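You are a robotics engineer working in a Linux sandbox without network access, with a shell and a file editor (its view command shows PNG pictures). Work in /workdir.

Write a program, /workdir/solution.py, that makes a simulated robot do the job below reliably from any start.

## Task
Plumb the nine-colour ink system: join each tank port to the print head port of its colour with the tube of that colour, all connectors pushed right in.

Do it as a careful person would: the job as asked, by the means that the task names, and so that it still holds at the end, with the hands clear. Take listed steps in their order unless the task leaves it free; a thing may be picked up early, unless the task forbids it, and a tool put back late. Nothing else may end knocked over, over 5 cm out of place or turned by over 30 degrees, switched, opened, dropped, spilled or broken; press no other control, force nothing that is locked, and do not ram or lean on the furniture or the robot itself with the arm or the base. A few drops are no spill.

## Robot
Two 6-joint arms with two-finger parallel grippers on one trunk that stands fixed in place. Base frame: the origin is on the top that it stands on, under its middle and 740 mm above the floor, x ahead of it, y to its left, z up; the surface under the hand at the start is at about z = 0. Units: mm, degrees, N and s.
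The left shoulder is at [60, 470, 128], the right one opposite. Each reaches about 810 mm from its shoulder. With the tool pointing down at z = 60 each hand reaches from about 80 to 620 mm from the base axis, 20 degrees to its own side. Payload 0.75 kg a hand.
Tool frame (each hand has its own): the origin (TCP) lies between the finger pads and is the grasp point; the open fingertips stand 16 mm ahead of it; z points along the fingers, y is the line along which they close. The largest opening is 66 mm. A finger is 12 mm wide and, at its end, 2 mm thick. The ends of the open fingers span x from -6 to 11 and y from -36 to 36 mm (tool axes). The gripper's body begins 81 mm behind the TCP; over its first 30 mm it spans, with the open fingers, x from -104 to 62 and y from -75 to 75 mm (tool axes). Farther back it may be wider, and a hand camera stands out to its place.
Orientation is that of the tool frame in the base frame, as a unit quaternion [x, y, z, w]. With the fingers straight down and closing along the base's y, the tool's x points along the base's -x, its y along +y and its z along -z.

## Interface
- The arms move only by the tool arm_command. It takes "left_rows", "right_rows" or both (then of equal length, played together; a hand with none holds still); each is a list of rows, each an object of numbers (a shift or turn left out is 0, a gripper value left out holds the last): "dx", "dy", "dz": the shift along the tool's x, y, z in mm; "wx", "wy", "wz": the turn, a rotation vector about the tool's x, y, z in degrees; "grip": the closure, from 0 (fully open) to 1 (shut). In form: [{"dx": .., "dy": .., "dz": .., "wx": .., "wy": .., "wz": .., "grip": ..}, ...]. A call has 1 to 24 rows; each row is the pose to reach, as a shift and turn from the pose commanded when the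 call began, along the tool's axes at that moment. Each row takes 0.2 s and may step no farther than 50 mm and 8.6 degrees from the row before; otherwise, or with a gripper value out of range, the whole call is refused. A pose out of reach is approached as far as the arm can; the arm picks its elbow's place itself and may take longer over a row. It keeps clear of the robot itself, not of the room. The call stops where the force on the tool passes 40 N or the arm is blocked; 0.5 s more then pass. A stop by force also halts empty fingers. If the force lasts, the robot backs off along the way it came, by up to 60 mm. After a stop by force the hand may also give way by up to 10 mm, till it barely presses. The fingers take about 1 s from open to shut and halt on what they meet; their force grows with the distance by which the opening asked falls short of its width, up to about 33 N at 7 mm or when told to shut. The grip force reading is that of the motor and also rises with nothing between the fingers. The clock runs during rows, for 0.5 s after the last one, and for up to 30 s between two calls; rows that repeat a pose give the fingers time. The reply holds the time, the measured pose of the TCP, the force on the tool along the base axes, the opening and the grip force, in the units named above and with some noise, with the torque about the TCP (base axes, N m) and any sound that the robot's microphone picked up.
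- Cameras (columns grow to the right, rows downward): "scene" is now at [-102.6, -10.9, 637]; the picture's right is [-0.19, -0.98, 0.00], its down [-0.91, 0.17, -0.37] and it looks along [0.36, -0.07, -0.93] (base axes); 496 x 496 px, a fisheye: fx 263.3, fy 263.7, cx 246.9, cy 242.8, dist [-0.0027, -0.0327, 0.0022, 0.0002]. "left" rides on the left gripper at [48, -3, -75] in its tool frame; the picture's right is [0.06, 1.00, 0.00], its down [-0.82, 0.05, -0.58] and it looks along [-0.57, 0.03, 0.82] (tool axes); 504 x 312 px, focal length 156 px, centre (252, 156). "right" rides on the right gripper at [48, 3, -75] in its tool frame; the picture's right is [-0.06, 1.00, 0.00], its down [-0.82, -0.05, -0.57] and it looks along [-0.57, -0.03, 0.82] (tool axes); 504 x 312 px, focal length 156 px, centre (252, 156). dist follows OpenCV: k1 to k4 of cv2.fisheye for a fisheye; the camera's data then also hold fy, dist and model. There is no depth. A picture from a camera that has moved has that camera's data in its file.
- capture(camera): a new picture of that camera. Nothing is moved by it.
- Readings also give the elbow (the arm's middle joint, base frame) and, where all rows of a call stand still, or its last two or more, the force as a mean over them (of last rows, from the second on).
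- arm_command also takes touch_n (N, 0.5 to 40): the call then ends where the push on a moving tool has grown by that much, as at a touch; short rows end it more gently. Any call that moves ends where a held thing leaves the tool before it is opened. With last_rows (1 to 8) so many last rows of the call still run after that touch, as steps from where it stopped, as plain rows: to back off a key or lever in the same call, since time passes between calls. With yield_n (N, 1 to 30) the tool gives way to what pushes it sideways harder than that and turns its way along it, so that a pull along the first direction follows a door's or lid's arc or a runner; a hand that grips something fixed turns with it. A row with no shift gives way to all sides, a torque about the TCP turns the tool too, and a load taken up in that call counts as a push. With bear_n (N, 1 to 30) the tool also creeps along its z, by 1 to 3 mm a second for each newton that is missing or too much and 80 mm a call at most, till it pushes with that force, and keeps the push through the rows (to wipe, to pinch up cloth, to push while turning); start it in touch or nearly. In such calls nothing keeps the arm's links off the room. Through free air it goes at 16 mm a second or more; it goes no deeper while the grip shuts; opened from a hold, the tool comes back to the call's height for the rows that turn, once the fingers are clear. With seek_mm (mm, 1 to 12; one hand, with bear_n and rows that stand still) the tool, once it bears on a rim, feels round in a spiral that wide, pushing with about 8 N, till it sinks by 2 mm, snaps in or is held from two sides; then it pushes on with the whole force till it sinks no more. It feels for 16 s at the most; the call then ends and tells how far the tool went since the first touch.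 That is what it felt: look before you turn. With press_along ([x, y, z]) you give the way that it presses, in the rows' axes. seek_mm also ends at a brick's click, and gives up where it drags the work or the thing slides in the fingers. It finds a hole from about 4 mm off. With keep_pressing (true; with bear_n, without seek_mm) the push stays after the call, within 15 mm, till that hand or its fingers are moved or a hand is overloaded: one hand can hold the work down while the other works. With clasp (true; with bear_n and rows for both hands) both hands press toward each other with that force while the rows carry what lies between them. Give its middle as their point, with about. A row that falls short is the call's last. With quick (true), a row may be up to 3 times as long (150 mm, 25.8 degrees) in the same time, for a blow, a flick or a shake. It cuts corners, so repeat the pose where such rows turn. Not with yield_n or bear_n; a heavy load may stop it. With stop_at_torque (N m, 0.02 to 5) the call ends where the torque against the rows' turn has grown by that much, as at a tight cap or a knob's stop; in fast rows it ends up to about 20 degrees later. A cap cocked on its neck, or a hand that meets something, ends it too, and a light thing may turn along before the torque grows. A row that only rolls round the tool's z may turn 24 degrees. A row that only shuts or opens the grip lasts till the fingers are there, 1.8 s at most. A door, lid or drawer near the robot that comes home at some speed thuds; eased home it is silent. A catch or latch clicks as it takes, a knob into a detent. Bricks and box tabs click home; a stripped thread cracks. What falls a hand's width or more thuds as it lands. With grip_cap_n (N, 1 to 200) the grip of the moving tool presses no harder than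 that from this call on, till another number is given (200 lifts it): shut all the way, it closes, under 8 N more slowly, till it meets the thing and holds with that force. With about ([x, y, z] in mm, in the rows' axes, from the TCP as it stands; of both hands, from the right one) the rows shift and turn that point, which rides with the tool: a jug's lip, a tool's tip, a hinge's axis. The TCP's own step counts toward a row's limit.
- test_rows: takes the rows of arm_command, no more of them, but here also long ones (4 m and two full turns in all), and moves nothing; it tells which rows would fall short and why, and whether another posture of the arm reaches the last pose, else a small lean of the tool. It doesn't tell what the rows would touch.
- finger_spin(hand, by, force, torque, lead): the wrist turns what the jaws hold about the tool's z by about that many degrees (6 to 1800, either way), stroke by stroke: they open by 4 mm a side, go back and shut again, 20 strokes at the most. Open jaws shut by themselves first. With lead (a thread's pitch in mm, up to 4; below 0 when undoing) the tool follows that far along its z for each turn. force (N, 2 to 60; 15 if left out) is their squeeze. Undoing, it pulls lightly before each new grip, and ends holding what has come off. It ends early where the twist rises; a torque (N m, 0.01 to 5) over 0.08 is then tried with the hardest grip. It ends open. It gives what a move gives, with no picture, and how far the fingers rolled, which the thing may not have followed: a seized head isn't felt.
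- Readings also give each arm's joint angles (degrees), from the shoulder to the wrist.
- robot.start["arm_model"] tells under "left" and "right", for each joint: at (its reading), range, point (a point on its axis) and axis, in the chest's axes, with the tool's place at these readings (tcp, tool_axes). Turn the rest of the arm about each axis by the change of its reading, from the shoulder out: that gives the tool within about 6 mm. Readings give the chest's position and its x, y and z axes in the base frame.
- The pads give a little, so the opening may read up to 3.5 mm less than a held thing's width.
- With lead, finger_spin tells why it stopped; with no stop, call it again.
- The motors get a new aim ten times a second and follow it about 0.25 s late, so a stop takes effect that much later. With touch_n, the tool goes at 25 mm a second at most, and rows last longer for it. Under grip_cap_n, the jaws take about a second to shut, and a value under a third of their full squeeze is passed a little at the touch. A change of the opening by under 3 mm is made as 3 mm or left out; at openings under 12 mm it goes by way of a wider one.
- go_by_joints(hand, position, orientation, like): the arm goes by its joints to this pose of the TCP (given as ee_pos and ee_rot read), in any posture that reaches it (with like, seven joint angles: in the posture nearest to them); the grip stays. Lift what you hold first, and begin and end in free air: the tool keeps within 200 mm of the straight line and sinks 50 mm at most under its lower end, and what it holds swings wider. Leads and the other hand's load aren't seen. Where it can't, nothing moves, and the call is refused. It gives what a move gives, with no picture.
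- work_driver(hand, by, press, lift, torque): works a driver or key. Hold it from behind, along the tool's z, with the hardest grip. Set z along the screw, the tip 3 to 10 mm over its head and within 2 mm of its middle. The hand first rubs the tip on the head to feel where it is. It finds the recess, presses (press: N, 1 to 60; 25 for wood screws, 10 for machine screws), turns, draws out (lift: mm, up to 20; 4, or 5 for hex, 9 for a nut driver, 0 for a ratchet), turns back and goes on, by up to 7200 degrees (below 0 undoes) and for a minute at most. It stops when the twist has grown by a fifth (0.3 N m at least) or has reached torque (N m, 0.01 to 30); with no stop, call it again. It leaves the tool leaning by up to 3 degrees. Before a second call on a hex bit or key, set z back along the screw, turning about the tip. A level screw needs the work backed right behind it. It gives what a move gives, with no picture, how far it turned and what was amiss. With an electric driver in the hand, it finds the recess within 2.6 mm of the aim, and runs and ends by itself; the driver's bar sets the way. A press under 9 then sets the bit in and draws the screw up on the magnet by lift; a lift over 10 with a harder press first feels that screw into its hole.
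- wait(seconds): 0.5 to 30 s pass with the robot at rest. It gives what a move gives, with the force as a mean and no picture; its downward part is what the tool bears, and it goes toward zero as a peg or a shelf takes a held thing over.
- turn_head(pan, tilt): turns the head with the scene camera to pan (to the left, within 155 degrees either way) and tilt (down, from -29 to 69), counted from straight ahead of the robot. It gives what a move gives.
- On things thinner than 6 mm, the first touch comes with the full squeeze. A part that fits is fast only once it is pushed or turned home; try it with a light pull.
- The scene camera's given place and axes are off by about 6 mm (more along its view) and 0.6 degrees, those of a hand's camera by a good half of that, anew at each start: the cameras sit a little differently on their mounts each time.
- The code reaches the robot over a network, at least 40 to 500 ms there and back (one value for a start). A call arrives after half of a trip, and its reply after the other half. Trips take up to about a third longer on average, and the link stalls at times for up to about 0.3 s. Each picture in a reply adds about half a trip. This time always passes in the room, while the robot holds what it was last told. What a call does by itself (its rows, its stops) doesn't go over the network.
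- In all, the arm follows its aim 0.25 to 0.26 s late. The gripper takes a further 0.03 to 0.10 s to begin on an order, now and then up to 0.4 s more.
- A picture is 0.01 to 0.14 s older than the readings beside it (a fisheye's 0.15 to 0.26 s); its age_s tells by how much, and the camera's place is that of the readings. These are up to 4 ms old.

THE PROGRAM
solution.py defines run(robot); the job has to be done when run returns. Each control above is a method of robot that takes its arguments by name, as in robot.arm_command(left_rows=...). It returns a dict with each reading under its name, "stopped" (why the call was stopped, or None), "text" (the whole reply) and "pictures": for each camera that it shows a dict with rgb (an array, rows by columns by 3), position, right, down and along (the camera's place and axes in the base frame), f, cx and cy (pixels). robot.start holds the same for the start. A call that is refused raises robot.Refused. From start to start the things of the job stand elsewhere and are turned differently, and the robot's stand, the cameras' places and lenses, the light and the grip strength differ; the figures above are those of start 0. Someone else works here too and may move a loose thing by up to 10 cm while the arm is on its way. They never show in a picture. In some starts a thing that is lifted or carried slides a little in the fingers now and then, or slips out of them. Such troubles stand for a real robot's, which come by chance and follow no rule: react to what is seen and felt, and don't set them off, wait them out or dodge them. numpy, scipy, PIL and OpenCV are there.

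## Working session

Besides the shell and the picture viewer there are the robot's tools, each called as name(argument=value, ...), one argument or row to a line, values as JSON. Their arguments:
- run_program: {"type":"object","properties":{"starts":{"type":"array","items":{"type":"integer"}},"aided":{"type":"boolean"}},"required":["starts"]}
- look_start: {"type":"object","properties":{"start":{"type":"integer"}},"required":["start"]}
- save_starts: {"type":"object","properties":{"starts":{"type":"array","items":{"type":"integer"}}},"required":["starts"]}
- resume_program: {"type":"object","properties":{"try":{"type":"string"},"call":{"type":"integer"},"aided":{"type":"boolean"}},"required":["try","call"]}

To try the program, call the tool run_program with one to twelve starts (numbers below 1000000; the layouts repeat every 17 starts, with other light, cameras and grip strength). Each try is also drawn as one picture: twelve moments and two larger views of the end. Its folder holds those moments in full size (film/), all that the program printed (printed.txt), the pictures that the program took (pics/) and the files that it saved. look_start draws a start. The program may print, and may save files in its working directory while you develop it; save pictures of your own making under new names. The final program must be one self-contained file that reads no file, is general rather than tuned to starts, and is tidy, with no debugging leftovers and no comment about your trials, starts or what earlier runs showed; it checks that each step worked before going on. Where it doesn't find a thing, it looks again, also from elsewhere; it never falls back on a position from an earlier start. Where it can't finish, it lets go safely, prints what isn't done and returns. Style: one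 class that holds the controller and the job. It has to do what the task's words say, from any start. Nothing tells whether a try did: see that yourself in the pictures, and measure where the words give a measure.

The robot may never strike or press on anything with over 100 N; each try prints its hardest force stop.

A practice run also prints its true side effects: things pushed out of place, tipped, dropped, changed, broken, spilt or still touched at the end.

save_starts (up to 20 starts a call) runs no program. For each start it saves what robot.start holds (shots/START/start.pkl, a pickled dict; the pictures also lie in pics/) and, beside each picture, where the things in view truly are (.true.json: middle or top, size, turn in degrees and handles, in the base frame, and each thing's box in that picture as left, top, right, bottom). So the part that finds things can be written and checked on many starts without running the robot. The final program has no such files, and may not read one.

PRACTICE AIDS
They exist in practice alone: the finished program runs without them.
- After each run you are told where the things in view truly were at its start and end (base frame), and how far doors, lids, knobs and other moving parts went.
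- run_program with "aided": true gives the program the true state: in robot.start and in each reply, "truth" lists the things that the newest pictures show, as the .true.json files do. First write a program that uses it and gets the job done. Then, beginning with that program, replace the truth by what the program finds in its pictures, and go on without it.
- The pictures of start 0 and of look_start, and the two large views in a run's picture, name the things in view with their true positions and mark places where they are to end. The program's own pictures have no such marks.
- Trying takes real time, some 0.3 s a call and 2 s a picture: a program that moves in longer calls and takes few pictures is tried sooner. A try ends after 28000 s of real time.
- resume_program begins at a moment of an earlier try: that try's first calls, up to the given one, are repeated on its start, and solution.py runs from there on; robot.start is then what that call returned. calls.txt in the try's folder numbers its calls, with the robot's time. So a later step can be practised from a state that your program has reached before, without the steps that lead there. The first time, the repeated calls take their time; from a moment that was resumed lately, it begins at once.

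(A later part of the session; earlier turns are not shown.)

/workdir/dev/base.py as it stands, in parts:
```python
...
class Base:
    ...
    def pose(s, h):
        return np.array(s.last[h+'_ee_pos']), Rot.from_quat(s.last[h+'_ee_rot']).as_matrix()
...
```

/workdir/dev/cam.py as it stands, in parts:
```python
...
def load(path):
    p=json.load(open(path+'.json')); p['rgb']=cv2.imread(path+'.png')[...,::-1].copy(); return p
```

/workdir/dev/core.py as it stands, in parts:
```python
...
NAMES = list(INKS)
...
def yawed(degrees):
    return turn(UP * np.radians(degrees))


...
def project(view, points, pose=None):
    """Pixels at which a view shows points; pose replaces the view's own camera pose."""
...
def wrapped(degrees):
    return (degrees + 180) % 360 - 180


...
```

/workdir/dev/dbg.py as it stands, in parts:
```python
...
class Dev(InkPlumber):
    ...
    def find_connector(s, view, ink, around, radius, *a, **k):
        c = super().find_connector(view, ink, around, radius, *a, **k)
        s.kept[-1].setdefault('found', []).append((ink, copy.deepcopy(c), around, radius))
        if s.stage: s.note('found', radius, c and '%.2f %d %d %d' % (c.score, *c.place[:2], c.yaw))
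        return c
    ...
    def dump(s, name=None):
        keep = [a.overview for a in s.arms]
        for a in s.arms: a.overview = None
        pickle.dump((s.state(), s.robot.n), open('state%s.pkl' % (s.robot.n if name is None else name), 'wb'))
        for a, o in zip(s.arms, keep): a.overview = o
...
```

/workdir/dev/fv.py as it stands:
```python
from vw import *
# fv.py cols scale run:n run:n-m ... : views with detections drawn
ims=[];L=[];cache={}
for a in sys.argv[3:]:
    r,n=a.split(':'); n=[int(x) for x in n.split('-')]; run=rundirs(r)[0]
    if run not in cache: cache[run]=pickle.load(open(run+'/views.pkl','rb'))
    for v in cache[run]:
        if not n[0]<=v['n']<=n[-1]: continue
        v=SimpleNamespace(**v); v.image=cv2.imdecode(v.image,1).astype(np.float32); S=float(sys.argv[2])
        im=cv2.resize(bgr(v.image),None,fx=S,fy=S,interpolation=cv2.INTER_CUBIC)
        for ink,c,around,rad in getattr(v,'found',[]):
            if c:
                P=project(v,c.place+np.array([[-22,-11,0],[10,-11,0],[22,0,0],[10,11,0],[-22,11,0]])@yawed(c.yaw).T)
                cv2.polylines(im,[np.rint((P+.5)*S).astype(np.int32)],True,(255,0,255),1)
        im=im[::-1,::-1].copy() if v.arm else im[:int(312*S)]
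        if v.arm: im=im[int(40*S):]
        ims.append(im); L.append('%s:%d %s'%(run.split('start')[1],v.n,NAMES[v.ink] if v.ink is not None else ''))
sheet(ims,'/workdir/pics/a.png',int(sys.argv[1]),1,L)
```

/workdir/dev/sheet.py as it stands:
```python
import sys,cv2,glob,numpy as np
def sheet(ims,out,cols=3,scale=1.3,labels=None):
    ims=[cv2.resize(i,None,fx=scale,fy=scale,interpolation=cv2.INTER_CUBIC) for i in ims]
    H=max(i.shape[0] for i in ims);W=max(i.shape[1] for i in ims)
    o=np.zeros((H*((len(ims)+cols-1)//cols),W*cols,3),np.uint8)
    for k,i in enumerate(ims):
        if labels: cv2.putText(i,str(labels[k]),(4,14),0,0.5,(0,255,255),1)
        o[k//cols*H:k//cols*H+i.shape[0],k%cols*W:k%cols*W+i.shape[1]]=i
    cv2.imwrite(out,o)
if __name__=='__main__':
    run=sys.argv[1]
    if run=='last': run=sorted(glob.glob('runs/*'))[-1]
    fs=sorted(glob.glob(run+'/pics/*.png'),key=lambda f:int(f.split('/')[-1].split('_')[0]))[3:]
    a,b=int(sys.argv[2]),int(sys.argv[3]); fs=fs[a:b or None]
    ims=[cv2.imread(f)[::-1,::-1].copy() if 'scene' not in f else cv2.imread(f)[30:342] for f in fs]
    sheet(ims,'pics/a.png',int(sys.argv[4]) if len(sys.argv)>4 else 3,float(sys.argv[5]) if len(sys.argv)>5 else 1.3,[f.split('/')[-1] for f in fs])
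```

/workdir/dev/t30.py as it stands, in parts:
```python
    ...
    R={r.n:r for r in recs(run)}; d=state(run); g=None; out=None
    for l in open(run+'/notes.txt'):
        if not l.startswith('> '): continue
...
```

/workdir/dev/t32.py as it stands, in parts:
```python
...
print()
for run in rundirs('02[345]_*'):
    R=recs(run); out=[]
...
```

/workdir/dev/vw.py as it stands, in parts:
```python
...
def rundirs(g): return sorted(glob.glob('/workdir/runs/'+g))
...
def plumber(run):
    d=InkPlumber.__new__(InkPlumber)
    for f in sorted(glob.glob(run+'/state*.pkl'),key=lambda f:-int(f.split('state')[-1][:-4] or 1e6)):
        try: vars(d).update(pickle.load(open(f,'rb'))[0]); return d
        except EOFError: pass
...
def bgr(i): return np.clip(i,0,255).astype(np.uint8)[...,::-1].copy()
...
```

View /workdir/pics/a.png

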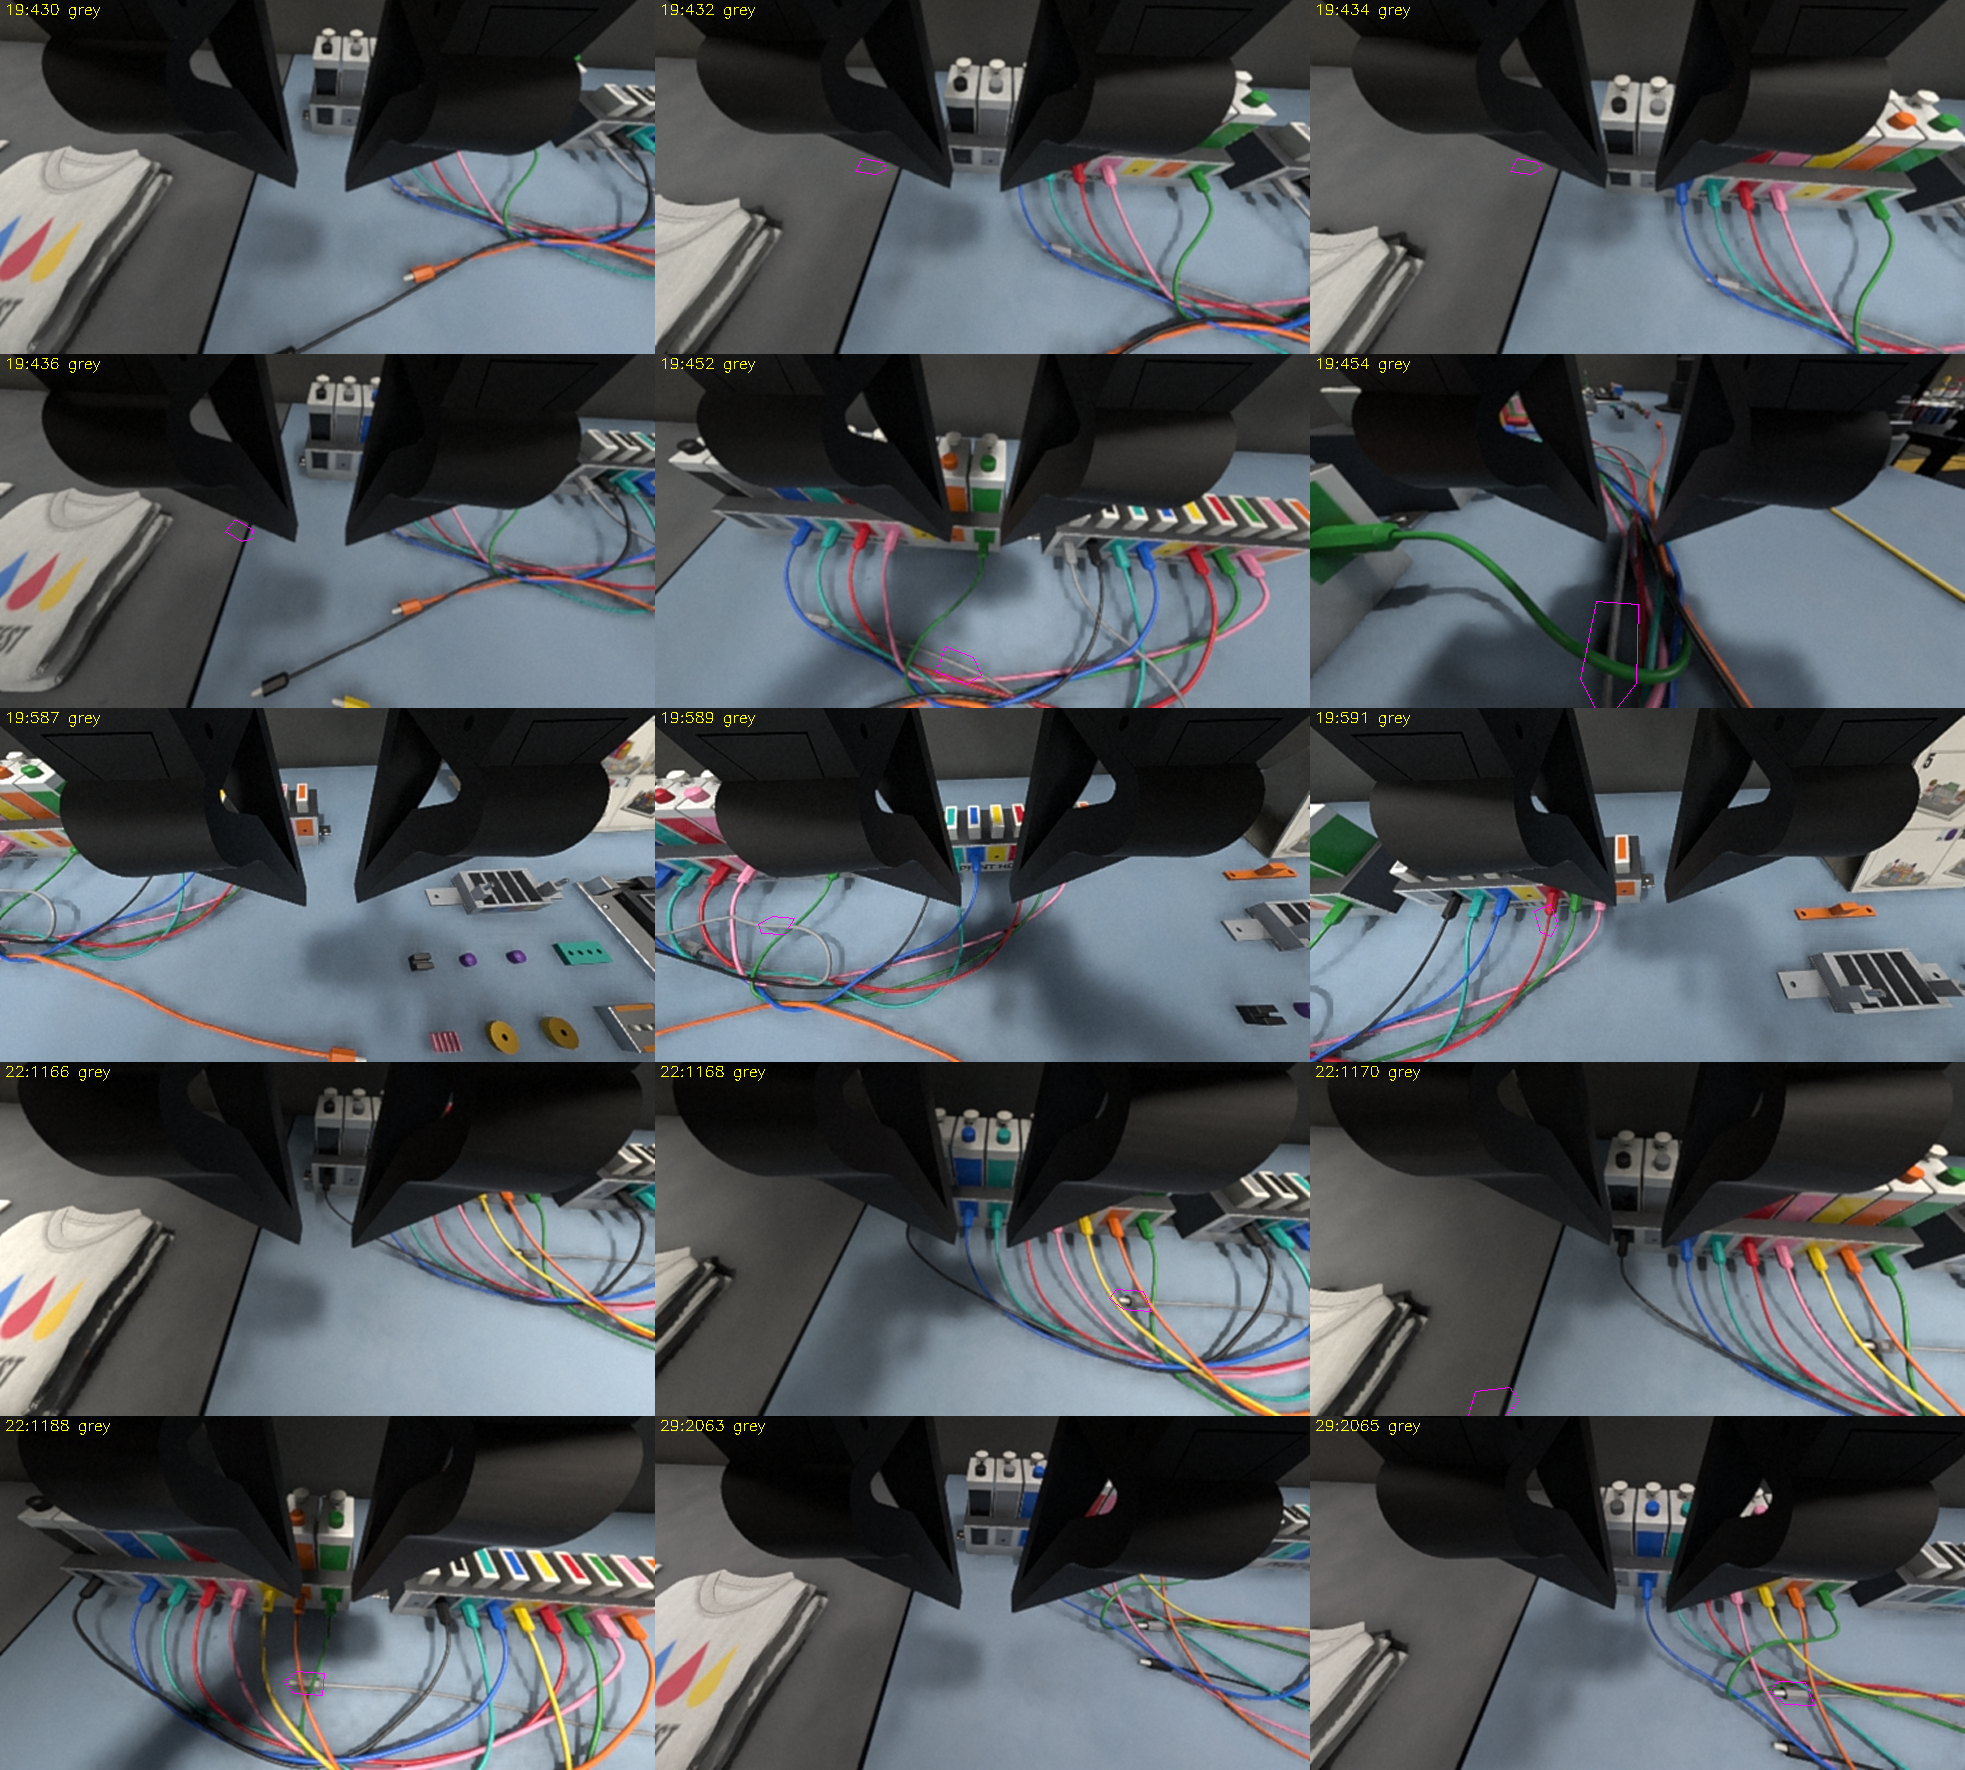

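```bash
cd /workdir/dev; cat t18.py; cat > t33.py <<'E'
from vw import *
import re
D=[]
for run in rundirs('02[345]_*'):
    last=None
    for l in open(run+'/notes.txt'):
        if not l.startswith('> '): continue
        w=l.split()
        if w[2]=='=====': ink=w[4]; side=w[3]; last=None
        if w[2]=='found' and w[4]!='None':
            v=np.array(w[4:8],float)
            if w[3]=='200': last=v
            elif last is not None:
                if v[0]>1.05 and last[0]>.82:
                    d=(last[1:3]-v[1:3])@yawed(v[3])[:2,:2]
                    D.append((NAMES.index(ink),side=='left',*d,wrapped(last[3]-v[3]),int(run.split('start')[1]),int(w[1])))
                last=None
D=np.array(D)
for s in (0,1):
  for name,m in (('dull',D[:,0]<2),('col',D[:,0]>=2)):
    X=D[m&(D[:,1]==s)][:,2:5]
    print(s,name,len(X),'median',np.median(X,0),'p16',np.percentile(X,16,0),'p84',np.percentile(X,84,0),'p2',np.percentile(X,2.5,0),'p98',np.percentile(X,97.5,0))
E
python3 t33.py
```

```text
from vw import *
for run in rundirs(sys.argv[1]):
    d=plumber(run); K=pickle.load(open(run+'/views.pkl','rb'))
    for k,v in enumerate(K):
        if not(v['stage'] and v.get('found')) or v['ink']>1: continue
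        ink=v['ink']; name=v['arm'].name; old=v['found'][0][1]
        v=SimpleNamespace(**v); v.image=cv2.imdecode(v.image,1).astype(np.float32)
        arm=d.left if name=='left' else d.right; v.arm=arm
        for a in d.arms: a.plugged={ink}
        d.classify(v); c=d.find_connector(v,ink,*v.found[0][2:])
        C=sorted(d.cands,key=lambda c:-c.raw); keep=[]
        for x in C:
            if x.raw>.7 and all(np.linalg.norm(x.place-y.place)>15 for y in keep): keep.append(x)
        print(run[-1],v.n,v.by[:4],NAMES[ink],' | '.join('%s%.2f(%.2f) s%.2f'%('*' if old and np.linalg.norm(x.place-old.place)<8 else '',x.score,x.raw,x.shade) for x in keep))
0 dull 52 median [ 0. -0.  0.] p16 [-1.9 -1.1 -0.8] p84 [1.  0.6 2. ] p2 [-5.1 -4.5 -2.4] p98 [3.2 2.  2.7]
0 col 198 median [0. 0. 0.] p16 [-1.9 -1.  -1. ] p84 [1. 1. 2.] p2 [-6.6 -3.1 -3. ] p98 [2.6 2.  4. ]
1 dull 50 median [-0.7 -0.   0. ] p16 [-3.1 -1.  -1. ] p84 [1.  0.4 1. ] p2 [-4.9 -1.7 -2.8] p98 [ 2.   2.4 10. ]
1 col 182 median [-0.2 -0.2  0. ] p16 [-2.1 -1.1 -1. ] p84 [1.  0.2 1. ] p2 [-4.1 -2.1 -2. ] p98 [2.1 1.1 3. ]
```

```bash
cd /workdir/dev; cat > t34.py <<'E'
from vw import *
# collect look-down views that sought black or grey, grouped into stretches in which nothing was closed on
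G=[]
for run in rundirs('02[345]_*'):
    d=plumber(run); K=pickle.load(open(run+'/views.pkl','rb')); name=run.split('/')[-1]
    ev=[(int(l.split()[1]),l.split()[2:]) for l in open(run+'/notes.txt') if l.startswith('> ')]
    closes=[(n,float(w[-2])) for n,w in ev if w[0]=='closed']
    groups={}
    for v in K:
        if not v.get('found') or not v['arm']: continue
        for ink,c,around,rad in v['found']:
            if ink>1: continue
            k=sum(n<v['n'] for n,_ in closes)
            groups.setdefault((k,ink,v['arm'].name),[]).append((v,c,around,rad))
    for (k,ink,side),L in groups.items():
        plugged={a:set() for a in('left','right')}
        n0=L[0][0]['n']; cur=None
        for n,w in ev:
            if n>=n0: break
            if w[0]=='=====': cur=(w[1],NAMES.index(w[2]))
            if w[0]=='plugged': plugged[cur[0]].add(cur[1])
            if w[0]=='reseat' and float(w[2])<9:
                for a in plugged:
                    if False: plugged[a].discard(NAMES.index(w[1]))
        G.append(dict(run=name,ink=ink,side=side,k=k,plugged=plugged,w=closes[k][1] if k<len(closes) else None,
                      views=[({x:y for x,y in v.items() if x not in('found','truth','arm','path')},c and (c.score,*c.place[:2],c.yaw),around,rad) for v,c,around,rad in L[:14]]))
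    del K
pickle.dump(G,open('dull.pkl','wb'))
for i,g in enumerate(G):
    S=[c for v,c,a,r in g['views'] if c and r>30]
    if not S: continue
    b=max(S); g['best']=b
    if b[0]<1.05: print(i,g['run'],g['side'][0],NAMES[g['ink']],g['views'][0][0]['n'],len(g['views']),'w',g['w'],'%.2f %d %d %d'%b,[('%.2f %d %d %d'%c) for v,c,a,r in g['views'] if c and r==30])
print(len(G),sum(len(g['views']) for g in G))
E
python3 t34.py; ls -la dull.pkl
```

```text
Traceback (most recent call last):
  File "/workdir/dev/t34.py", line 5, in <module>
    d=plumber(run); K=pickle.load(open(run+'/views.pkl','rb')); name=run.split('/')[-1]
                                  ~~~~^^^^^^^^^^^^^^^^^^^^^^^
FileNotFoundError: [Errno 2] No such file or directory: '/workdir/runs/024_start7/views.pkl'
ls: cannot access 'dull.pkl': No such file or directory
```

```bash
cd /workdir/dev; sed -i "s/^for run in rundirs('02\[345\]_\*'):/for run in [r for r in rundirs('02[345]_*') if glob.glob(r+'\/views.pkl')]:/" t34.py; python3 t34.py; ls -la dull.pkl
```

```text
2 023_start0 r black 41 3 w 12.4 1.00 307 -159 -90 []
14 023_start13 l black 20 3 w 11.9 1.01 296 388 89 []
23 023_start15 l grey 20 3 w 12.6 0.79 466 327 93 []
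24 023_start15 r black 41 3 w 12.6 0.61 312 -134 -74 []
27 023_start15 l grey 124 2 w 3.1 1.02 487 368 58 []
28 023_start15 l grey 142 2 w 12.6 1.03 388 374 60 ['1.41 389 379 59']
33 023_start5 r black 41 3 w 12.6 0.86 286 -163 -89 []
56 023_start7 r grey 589 14 w None 0.89 374 -68 -88 ['0.51 374 -63 -89', '0.49 374 -63 -89', '0.73 373 -65 -83', '0.24 374 -74 -88']
60 023_start9 r grey 41 3 w 2.5 0.64 453 -135 -84 []
62 023_start9 r grey 192 2 w 3.1 1.03 426 -113 -70 ['1.30 427 -112 -70']
71 023_start9 r grey 1034 2 w 12.5 0.83 259 -181 -9 ['1.43 260 -182 -9']
72 023_start9 r grey 1081 2 w 12.0 0.86 249 -188 169 ['0.87 254 -189 -10']
86 024_start15 r black 53 4 w 11.8 0.87 311 -135 -74 []
117 025_start19 l grey 432 14 w 3.0 0.83 360 151 -105 ['0.13 372 191 75']
120 025_start19 r grey 589 14 w 12.0 0.73 447 263 75 []
121 025_start19 r grey 1322 14 w None 0.98 413 301 67 []
125 025_start20 r grey 49 3 w 12.5 1.00 396 -213 -88 []
154 025_start22 r grey 719 14 w 11.9 0.78 222 -243 60 ['-0.90 249 -262 -141']
157 025_start22 l grey 1168 14 w 2.0 0.90 404 160 89 []
160 025_start22 r grey 1332 2 w 12.5 1.01 315 -84 -13 ['1.13 312 -82 -12']
211 025_start29 l grey 2718 14 w 0.0 0.76 243 638 63 []
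212 025_start29 l grey 2872 14 w 0.0 0.78 244 640 63 []
213 025_start29 l grey 2972 14 w 0.0 0.72 248 652 -103 ['0.36 280 623 -43']
217 025_start29 r black 3638 10 w 0.0 0.90 244 -61 169 ['0.94 253 -66 153']
219 025_start29 r black 3700 2 w 12.2 0.86 257 -91 -158 ['1.25 253 -95 -161']
225 025_start29 r black 4255 2 w 11.9 1.02 372 -315 -114 ['0.98 371 -316 -117']
256 025_start31 r black 334 2 w 11.9 1.03 305 -114 -88 ['1.33 305 -114 -90']
270 025_start31 l grey 889 3 w 1.8 1.02 333 546 60 ['0.58 360 550 -3']
271 025_start31 l grey 915 3 w 1.8 0.97 332 548 64 ['0.67 371 552 8']
272 025_start31 l grey 941 4 w 1.8 0.92 333 553 73 ['0.70 352 592 62']
277 025_start31 l grey 1092 2 w 2.1 1.02 284 547 81 []
278 025_start31 l grey 1117 2 w 0.0 1.03 295 548 77 ['0.68 310 586 65']
279 025_start31 l grey 1131 2 w 1.8 1.02 295 547 78 []
280 025_start31 l grey 1156 3 w 1.8 0.94 321 551 68 ['0.66 340 582 55']
281 025_start31 l grey 1182 3 w 1.8 0.91 328 553 72 ['0.73 350 594 70']
282 025_start31 l grey 1208 2 w None 0.88 328 550 64 ['0.62 357 554 12']
291 1031
-rw-r--r-- 1 agent agent 195256800 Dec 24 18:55 dull.pkl
```

```bash
cd /workdir/dev; python3 s.py '025_start31' | grep -i grey | cut -c1-1100;  python3 s.py '025_start30' | grep -i grey | cut -c1-900; python3 fv.py 3 1.3 025_start31:22-28 025_start31:745-775
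```

```text
179 R grey @185(0.34 417 -238 -87) 189:shift 50 [414.5 -187. -87.3] [0, 0] -0.1 [340. -260.] 191:tube [414.5 -187. -87.3] 0.79 t2.6 w2.8 @203(0.77 341 -265 -67) t2.3 h(-0.1 0.1 -0.3) tap1.4 p11:6.3 SNAP15:11.3
386 L grey 390:covered 394:shift 42 [401.3 258.7 86.5] [0, 0] -0.2 [360. 360.] 396:tube [399.9 258.8 86.5] 0.48 t-0.5 w2.1 @408(1.38 350 383 84) t-0.6 h(8.6 0.1 -1.6) felt9.5 !433 its connector sits badly in the fingers! @442(0.24 369 378 -68) 446:shift 58 [382.5 358.7 122.5] [180, 0] 0.1 [360. 360.] 448:tube [378.7 356.3 122.5] 0.82 t-1.1 w0.0 !453 the fingers missed its tube! @461(0.19 369 378 -67) 465:shift 50 [377.6 365.1 123.2] [180, 0] -0.0 [360. 360.] 467:tube [375.5 363.7 120.2] 0.81 t-1.0 w0.0 !472 the fingers missed its tube! 478:reseat grey 0.0
481 L grey @487(0.34 359 416 95) 491:shift 42 [373.8 372.5 117.9] [0, 0] -0.2 [360. 360.] 493:tube [369.9 370.4 117.9] 0.62 t-0.8 w0.0 !498 the fingers missed its tube! @506(0.16 370 383 -78) 510:shift 42 [375.7 373.5 115.1] [0, 0] -0.1 [360. 360.] 512:tube [370.7 371.2 118.1] 0.44 t-0.7 w0.0 !517 the fingers missed its tube! @525(0.23 362 415 93) 529:shift 66 [388.4 351.8 120.] [180, 0] 0.2 [360. 360.] 531:tube [384.5 349.5 120.] 0.81 t-1.0 w0.0 !536 the fingers missed its tube! 542:reseat grey 0.0
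770 L grey @776(0.37 363 422 97) 785:shift 42 [378.3 376.8 114.] [0, 0] -0.1 [340. 460.] 787:tube [375.1 375.4 117.] 0.64 t-0.7 w1.8 @799(0.34 342 511 73) 810:shift 42 [334.3 469.9 82.8] [0, 0] -0.2 [340. 500.] 812:tube [333.8 470. 91.8] 0.37 t-0.4 w1.8 @824(0.67 365 550 5) @826(-0.21 393 554 -59) 838:shift 42 [317.3 501.8 86.] [0, 0] -0.2 [320. 500.] 840:tube [316.8 501.8 95.] 0.43 t-0.0 w2.1 @852(0.68 318 580 63) st(3.2 -8) d-8:-0.2 t-0.2/0.2 w0.0 !858 its connector is not in the fingers! 864:covered 877:shift 42 [294.4 502.1 94.6] [0, 0] -0.2 [340. 500.] 879:tube [293.4 502.1 100.6] 0.48 t-0.2 w2.1 @891(0.58 360 550 -3) 903:shift 42 [315.7 508.7 74.5] [0, 0] -0.3 [340. 500.] 905:tube [315.7 508.7 86.5] 0.41 t-0.3 w1.8 @917(0.67 371 552 8) 929:shift 42 [317.9 509.3 78.2] [0, 0] -0.3 [340. 500.] 931:tube [317.9 509.3 90.2] 0.55 t-0.2 w1.8 @943(0.70 352 592 62) !943 the hand cannot get at its connector! 949:covered 961:shift 42 [324. 512.6 87.7] [0, 0] -0.3 [300. 500.] 963:tube [324. 512.6 93.7] 0.42 t-0.1 w1.8 @976(0.18 313 551 -26) 991:shift 42 [278.4 501.9 98.5] [0, 0] -0.2 [280. 
1047 L grey 1051:covered 1065:shift 42 [253.9 500.4 97.4] [0, 0] -0.3 [300. 500.] 1067:tube [253.4 500.3 103.4] 0.58 t-0.1 w1.8 @1080(0.59 271 526 93) t-0.1 w2.1 !1086 its connector is not in the fingers! <1089 heard: thud> 1092:covered 1105:shift 42 [282. 506.2 95.3] [0, 0] -0.2 [320. 500.] 1107:tube [281. 506.1 104.3] 0.38 t-0.3 w2.1 @1119(0.68 310 586 65) st(3.2 -8) d-8:-0.1 t-0.1/0.4 w0.0 !1125 its connector is not in the fingers! 1131:covered 1144:shift 42 [289.8 505.6 91.6] [0, 0] -0.3 [340. 500.] 1146:tube [289.3 505.6 100.6] 0.59 t-0.1 w1.8 @1158(0.66 340 582 55) 1170:shift 42 [309.1 511.6 82.2] [0, 0] -0.2 [340. 500.] 1172:tube [309.5 511.5 91.2] 0.62 t0.0 w1.8 @1184(0.73 350 594 70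) 1196:shift 42 [318.5 513.3 86.5] [0, 0] -0.3 [340. 500.] 1198:tube [318.1 513.3 95.5] 0.51 t-0.1 w1.8 @1210(0.62 357 554 12) !1210 the hand cannot get at its connector! 1216:reseat grey 0.0
347 R grey @353(0.54 383 -199 -91) 357:shift 42 [382.6 -157.4 -90.5] [0, 0] -0.3 [360. -240.] 359:tube [383.6 -157.4 -90.5] 0.78 t1.3 w2.9 @371(0.91 354 -238 113) @374(0.63 357 -245 -65) 378:shift 42 [341. -207.8 -65.2] [0, 0] -0.1 [360. -240.] 380:tube [341. -207.8 -68.2] 0.77 t1.5 w2.9 @392(0.94 355 -237 117) @395(0.55 359 -244 -63) 399:shift 42 [339.9 -206.4 -63.1] [0, 0] -0.1 [360. -240.] 401:tube [339.9 -206.4 -66.1] 0.79 t2.2 w2.6 @413(0.95 355 -237 116) @416(0.56 340 -208 114) !416 the hand cannot get at its connector! @424(0.93 354 -236 115) @427(0.50 358 -243 -63) 431:shift 42 [339.9 -207. -63.4] [0, 0] -0.2 [340. -300.] 433:tube [340.4 -206.7 -66.4] 0.78 t1.4 w2.9 @445(0.87 336 -311 114) @448(0.76 342 -320 -65) 452:shift 42 [324.3 -280.7 -65.3] [0, 0] -0.1 [340. -300.] 454:tube [324.3 -280.7 -68.3] 0.77 t1.5 w2.9 @466(0.86 337 -312 114) @469(0.84 342 -321 -64) 473:shift 42 [324
570 R grey @576(0.31 386 -253 -33) 580:shift 50 [344.2 -223.6 -38.4] [0, 0] -0.1 [360. -220.] 582:tube [342.9 -225.2 -38.4] 0.38 t1.3 w2.1 @594(1.29 375 -240 -43) t1.8 h(-1.6 -0. -8.2) felt0.1 h(-1.3 -0.1 -7.6) tap1.1 p11:5. SNAP19:11.3
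629 L grey @635(None) look(0.34 339 555 -80) 643:shift 218 [361. 36.2 60.] [0, 0] 4.5 [320. 320.] 645:tube [361. 36.2 57.] 0.22 !645 its tube is not where it was! look(0.34 339 555 -80) @657(0.43 332 234 119) look(0.57 332 240 113) look(0.34 339 555 -81) 665:shift 218 [360.9 35.5 60.] [0, 0] 4.5 [320. 320.] 667:tube [360.9 35.5 57.] 0.23 !667 its tube is not where it was! look(0.51 331 241 114) look(0.34 337 555 -80) @679(0.40 332 233 119) look(0.47 331 240 114) look(0.34 337 555 -81) 687:shift 42 [350.2 202.5 113.7] [0, 0] 3.6 [300. 320.] 689:tube [349.3 202.1 119.7] 0.07 !689 its tube is not where it was! 695:reseat grey 0.0
698 L grey look(0.34 340 555 -81) @708(0.41 330 244 113) look(0.53 331 241 114) look(0.34 339 554 -80) 716:shift 218 [360.9 35.8 59.6] [0, 0] 4.5 [300. 320.] 718:tube [361.4 35.5 56.6] 0.27 !718 its tube is not where it was! look(0.54 330 242 114) look(0.34 340 554 -78) @730(-0.07 331 242 114) look(0.34 339 555 -80) 738:shift 218 [361.6 35.7 59.8] [0, 0] 4.4 [320. 320.] 740:tube [361.6 35.7 56.8] 0.21 !740 its tube is not where it was! look(0.54 331 241 114) look(0.34 340 555 -80) @752(0.20 337 222 122) look(0.58 331 240 114) look(0.34 340 555 -79) 760:shift 218 [361.6 36.6 59.7] [0, 0] 4.4 [320. 320.] 762:tube [361.6 36.6 56.7] 0.23 !762 its tube is not where it was! 768:reseat grey 0.0
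1000 L grey look(0.39 335 242 116) look(0.34 339 555 -82) @1010(-1.16 329 253 -61) look(0.54 332 244 110) look(0.34 337 555 -80) 1019:shift 162 [378.6 87.7 117.2] [0, 0] 1.2 [280. 280.] 1021:tube [373.7 85.2 102.2] 0.08 !1021 its tube is not where it was! look(0.47 332 243 112) look(0.34 338 555 -81) @1033(-1.36 327 256 169) look(0.59 334 241 112) look(0.34 339 555 -81) 1042:shift 122 [362.4 123.9 103.3] [0, 0] 3.6 [280. 280.] 1044:tube [376. 127.1 103.3] 0.35 t0.2 w2.6 look(0.46 315 164 -55) look(0.35 340 554 174) look(0.34 378 554 -113) look(0.36 246 554 5) @1064(1.26 413 191 -21) t0.2 h(-0.1 -0. -8.4) felt1.9 h(0.6 0. -8.4) tap1.9 p11:6.1 SNAP19:11.8
```

```bash
cd /workdir/dev; python3 fv.py 3 1.3 025_start31:408 025_start31:440-442 025_start31:446-448 025_start31:797-799 025_start31:822 025_start30:369-371 025_start30:633-635 025_start30:655-657 025_start30:1058
```

```text
(no output)
```

View /workdir/pics/a.png

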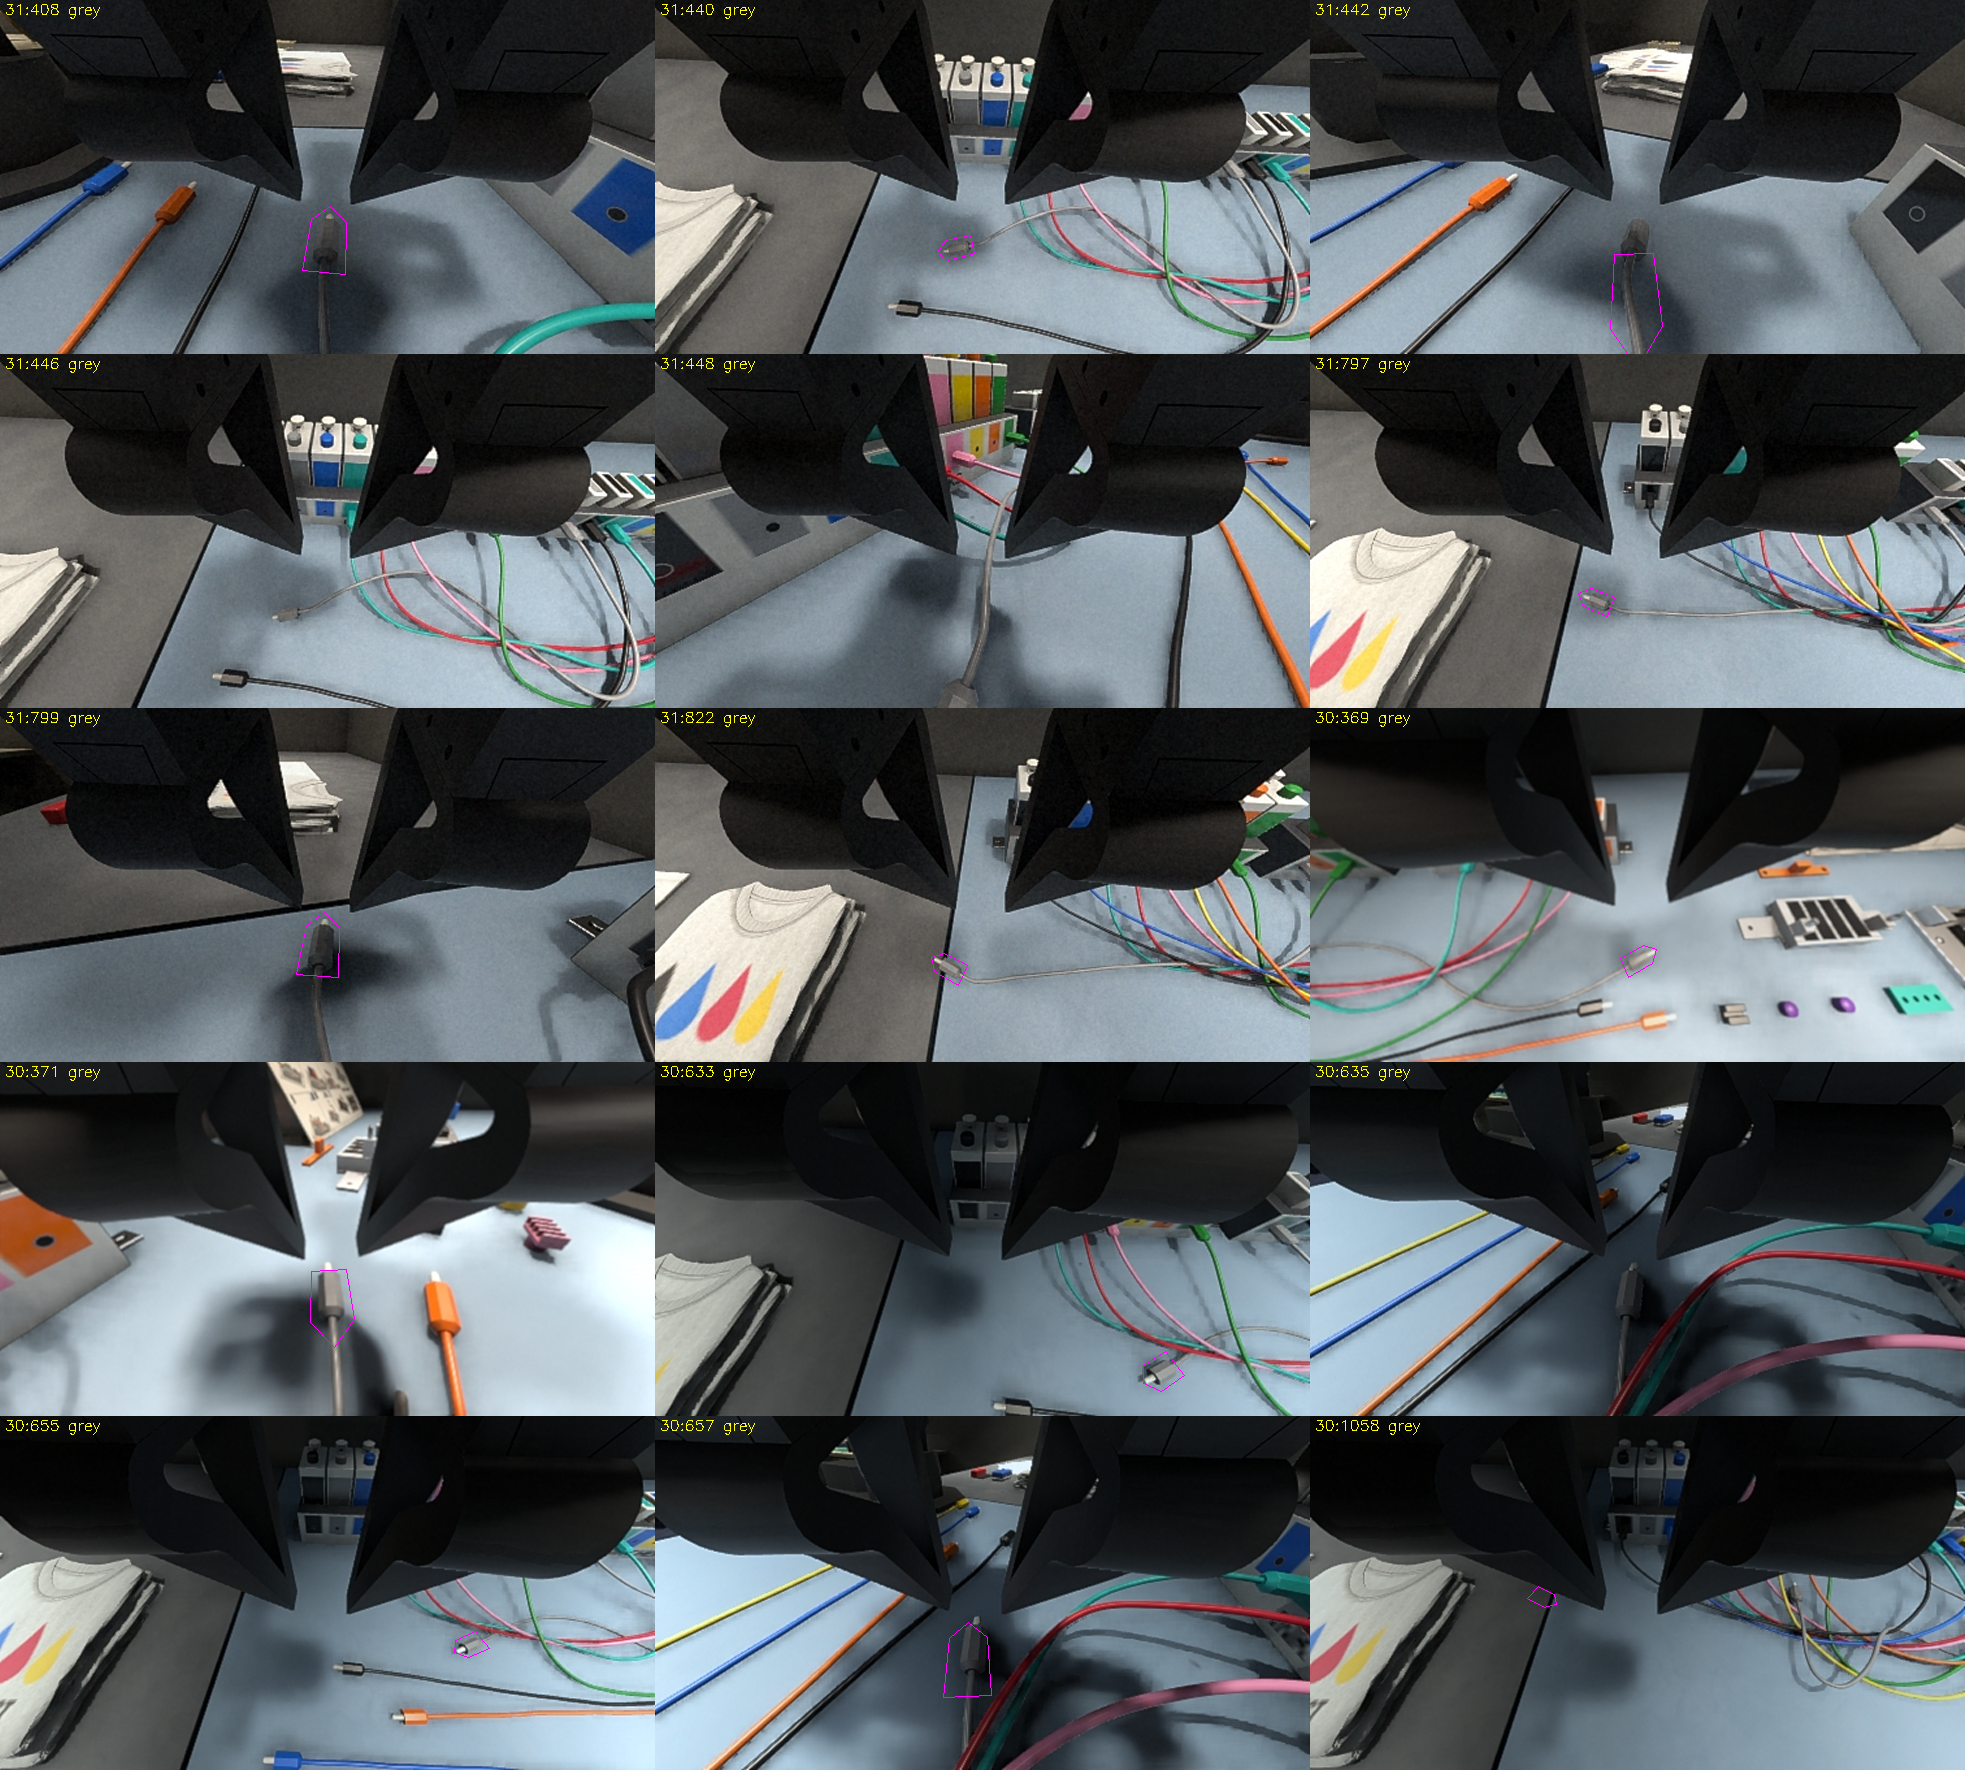

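```bash
cd /workdir/dev; cat > t35.py <<'E'
from vw import *
want={'025_start30':[371,635,655,657],'025_start31':[442,799],'025_start22':[312,330,1168],'025_start19':[180,432,452]}
if not glob.glob('hard.pkl'):
    H=[]
    for r,ns in want.items():
        run=rundirs(r)[0]
        for v in views(run,min(ns),max(ns)):
            if v.n in ns: v.truth=None; v.name=r[-2:]+':%d'%v.n; H.append(v)
    pickle.dump(H,open('hard.pkl','wb'))
H=pickle.load(open('hard.pkl','rb'))
ims=[];L=[]
for v in H:
    logs=np.log(cv2.GaussianBlur(v.image,(0,0),.8)+4)
    a=logs[...,0]-logs[...,2]
    k=int(55*v.focus[0]/v.pose[0][2])|1
    bg=cv2.medianBlur(np.clip(a*128+128,0,255).astype(np.uint8),k)/128-1
    c=v.found[0][1]; p=project(v,c.place if c and c.place[1]<520 else np.array([370,260,6.])).astype(int)
    p=np.clip(p,[70,60],[434,252])
    crop=lambda i: cv2.resize(i[p[1]-60:p[1]+60,p[0]-70:p[0]+70][::-1,::-1],None,fx=2,fy=2,interpolation=cv2.INTER_NEAREST)
    g=lambda x: np.repeat(np.clip(x*255,0,255).astype(np.uint8)[...,None],3,2)
    ims+=[crop(bgr(255*(v.image/255)**.7)),crop(g((a-np.median(a[200:]))/.6+.3)),crop(g((a-bg)/.6+.3))]; L+=[v.name,'a','rel']
sheet(ims,'/workdir/pics/a.png',6,1,L)
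E
python3 t35.py
```

```text
(no output)
```

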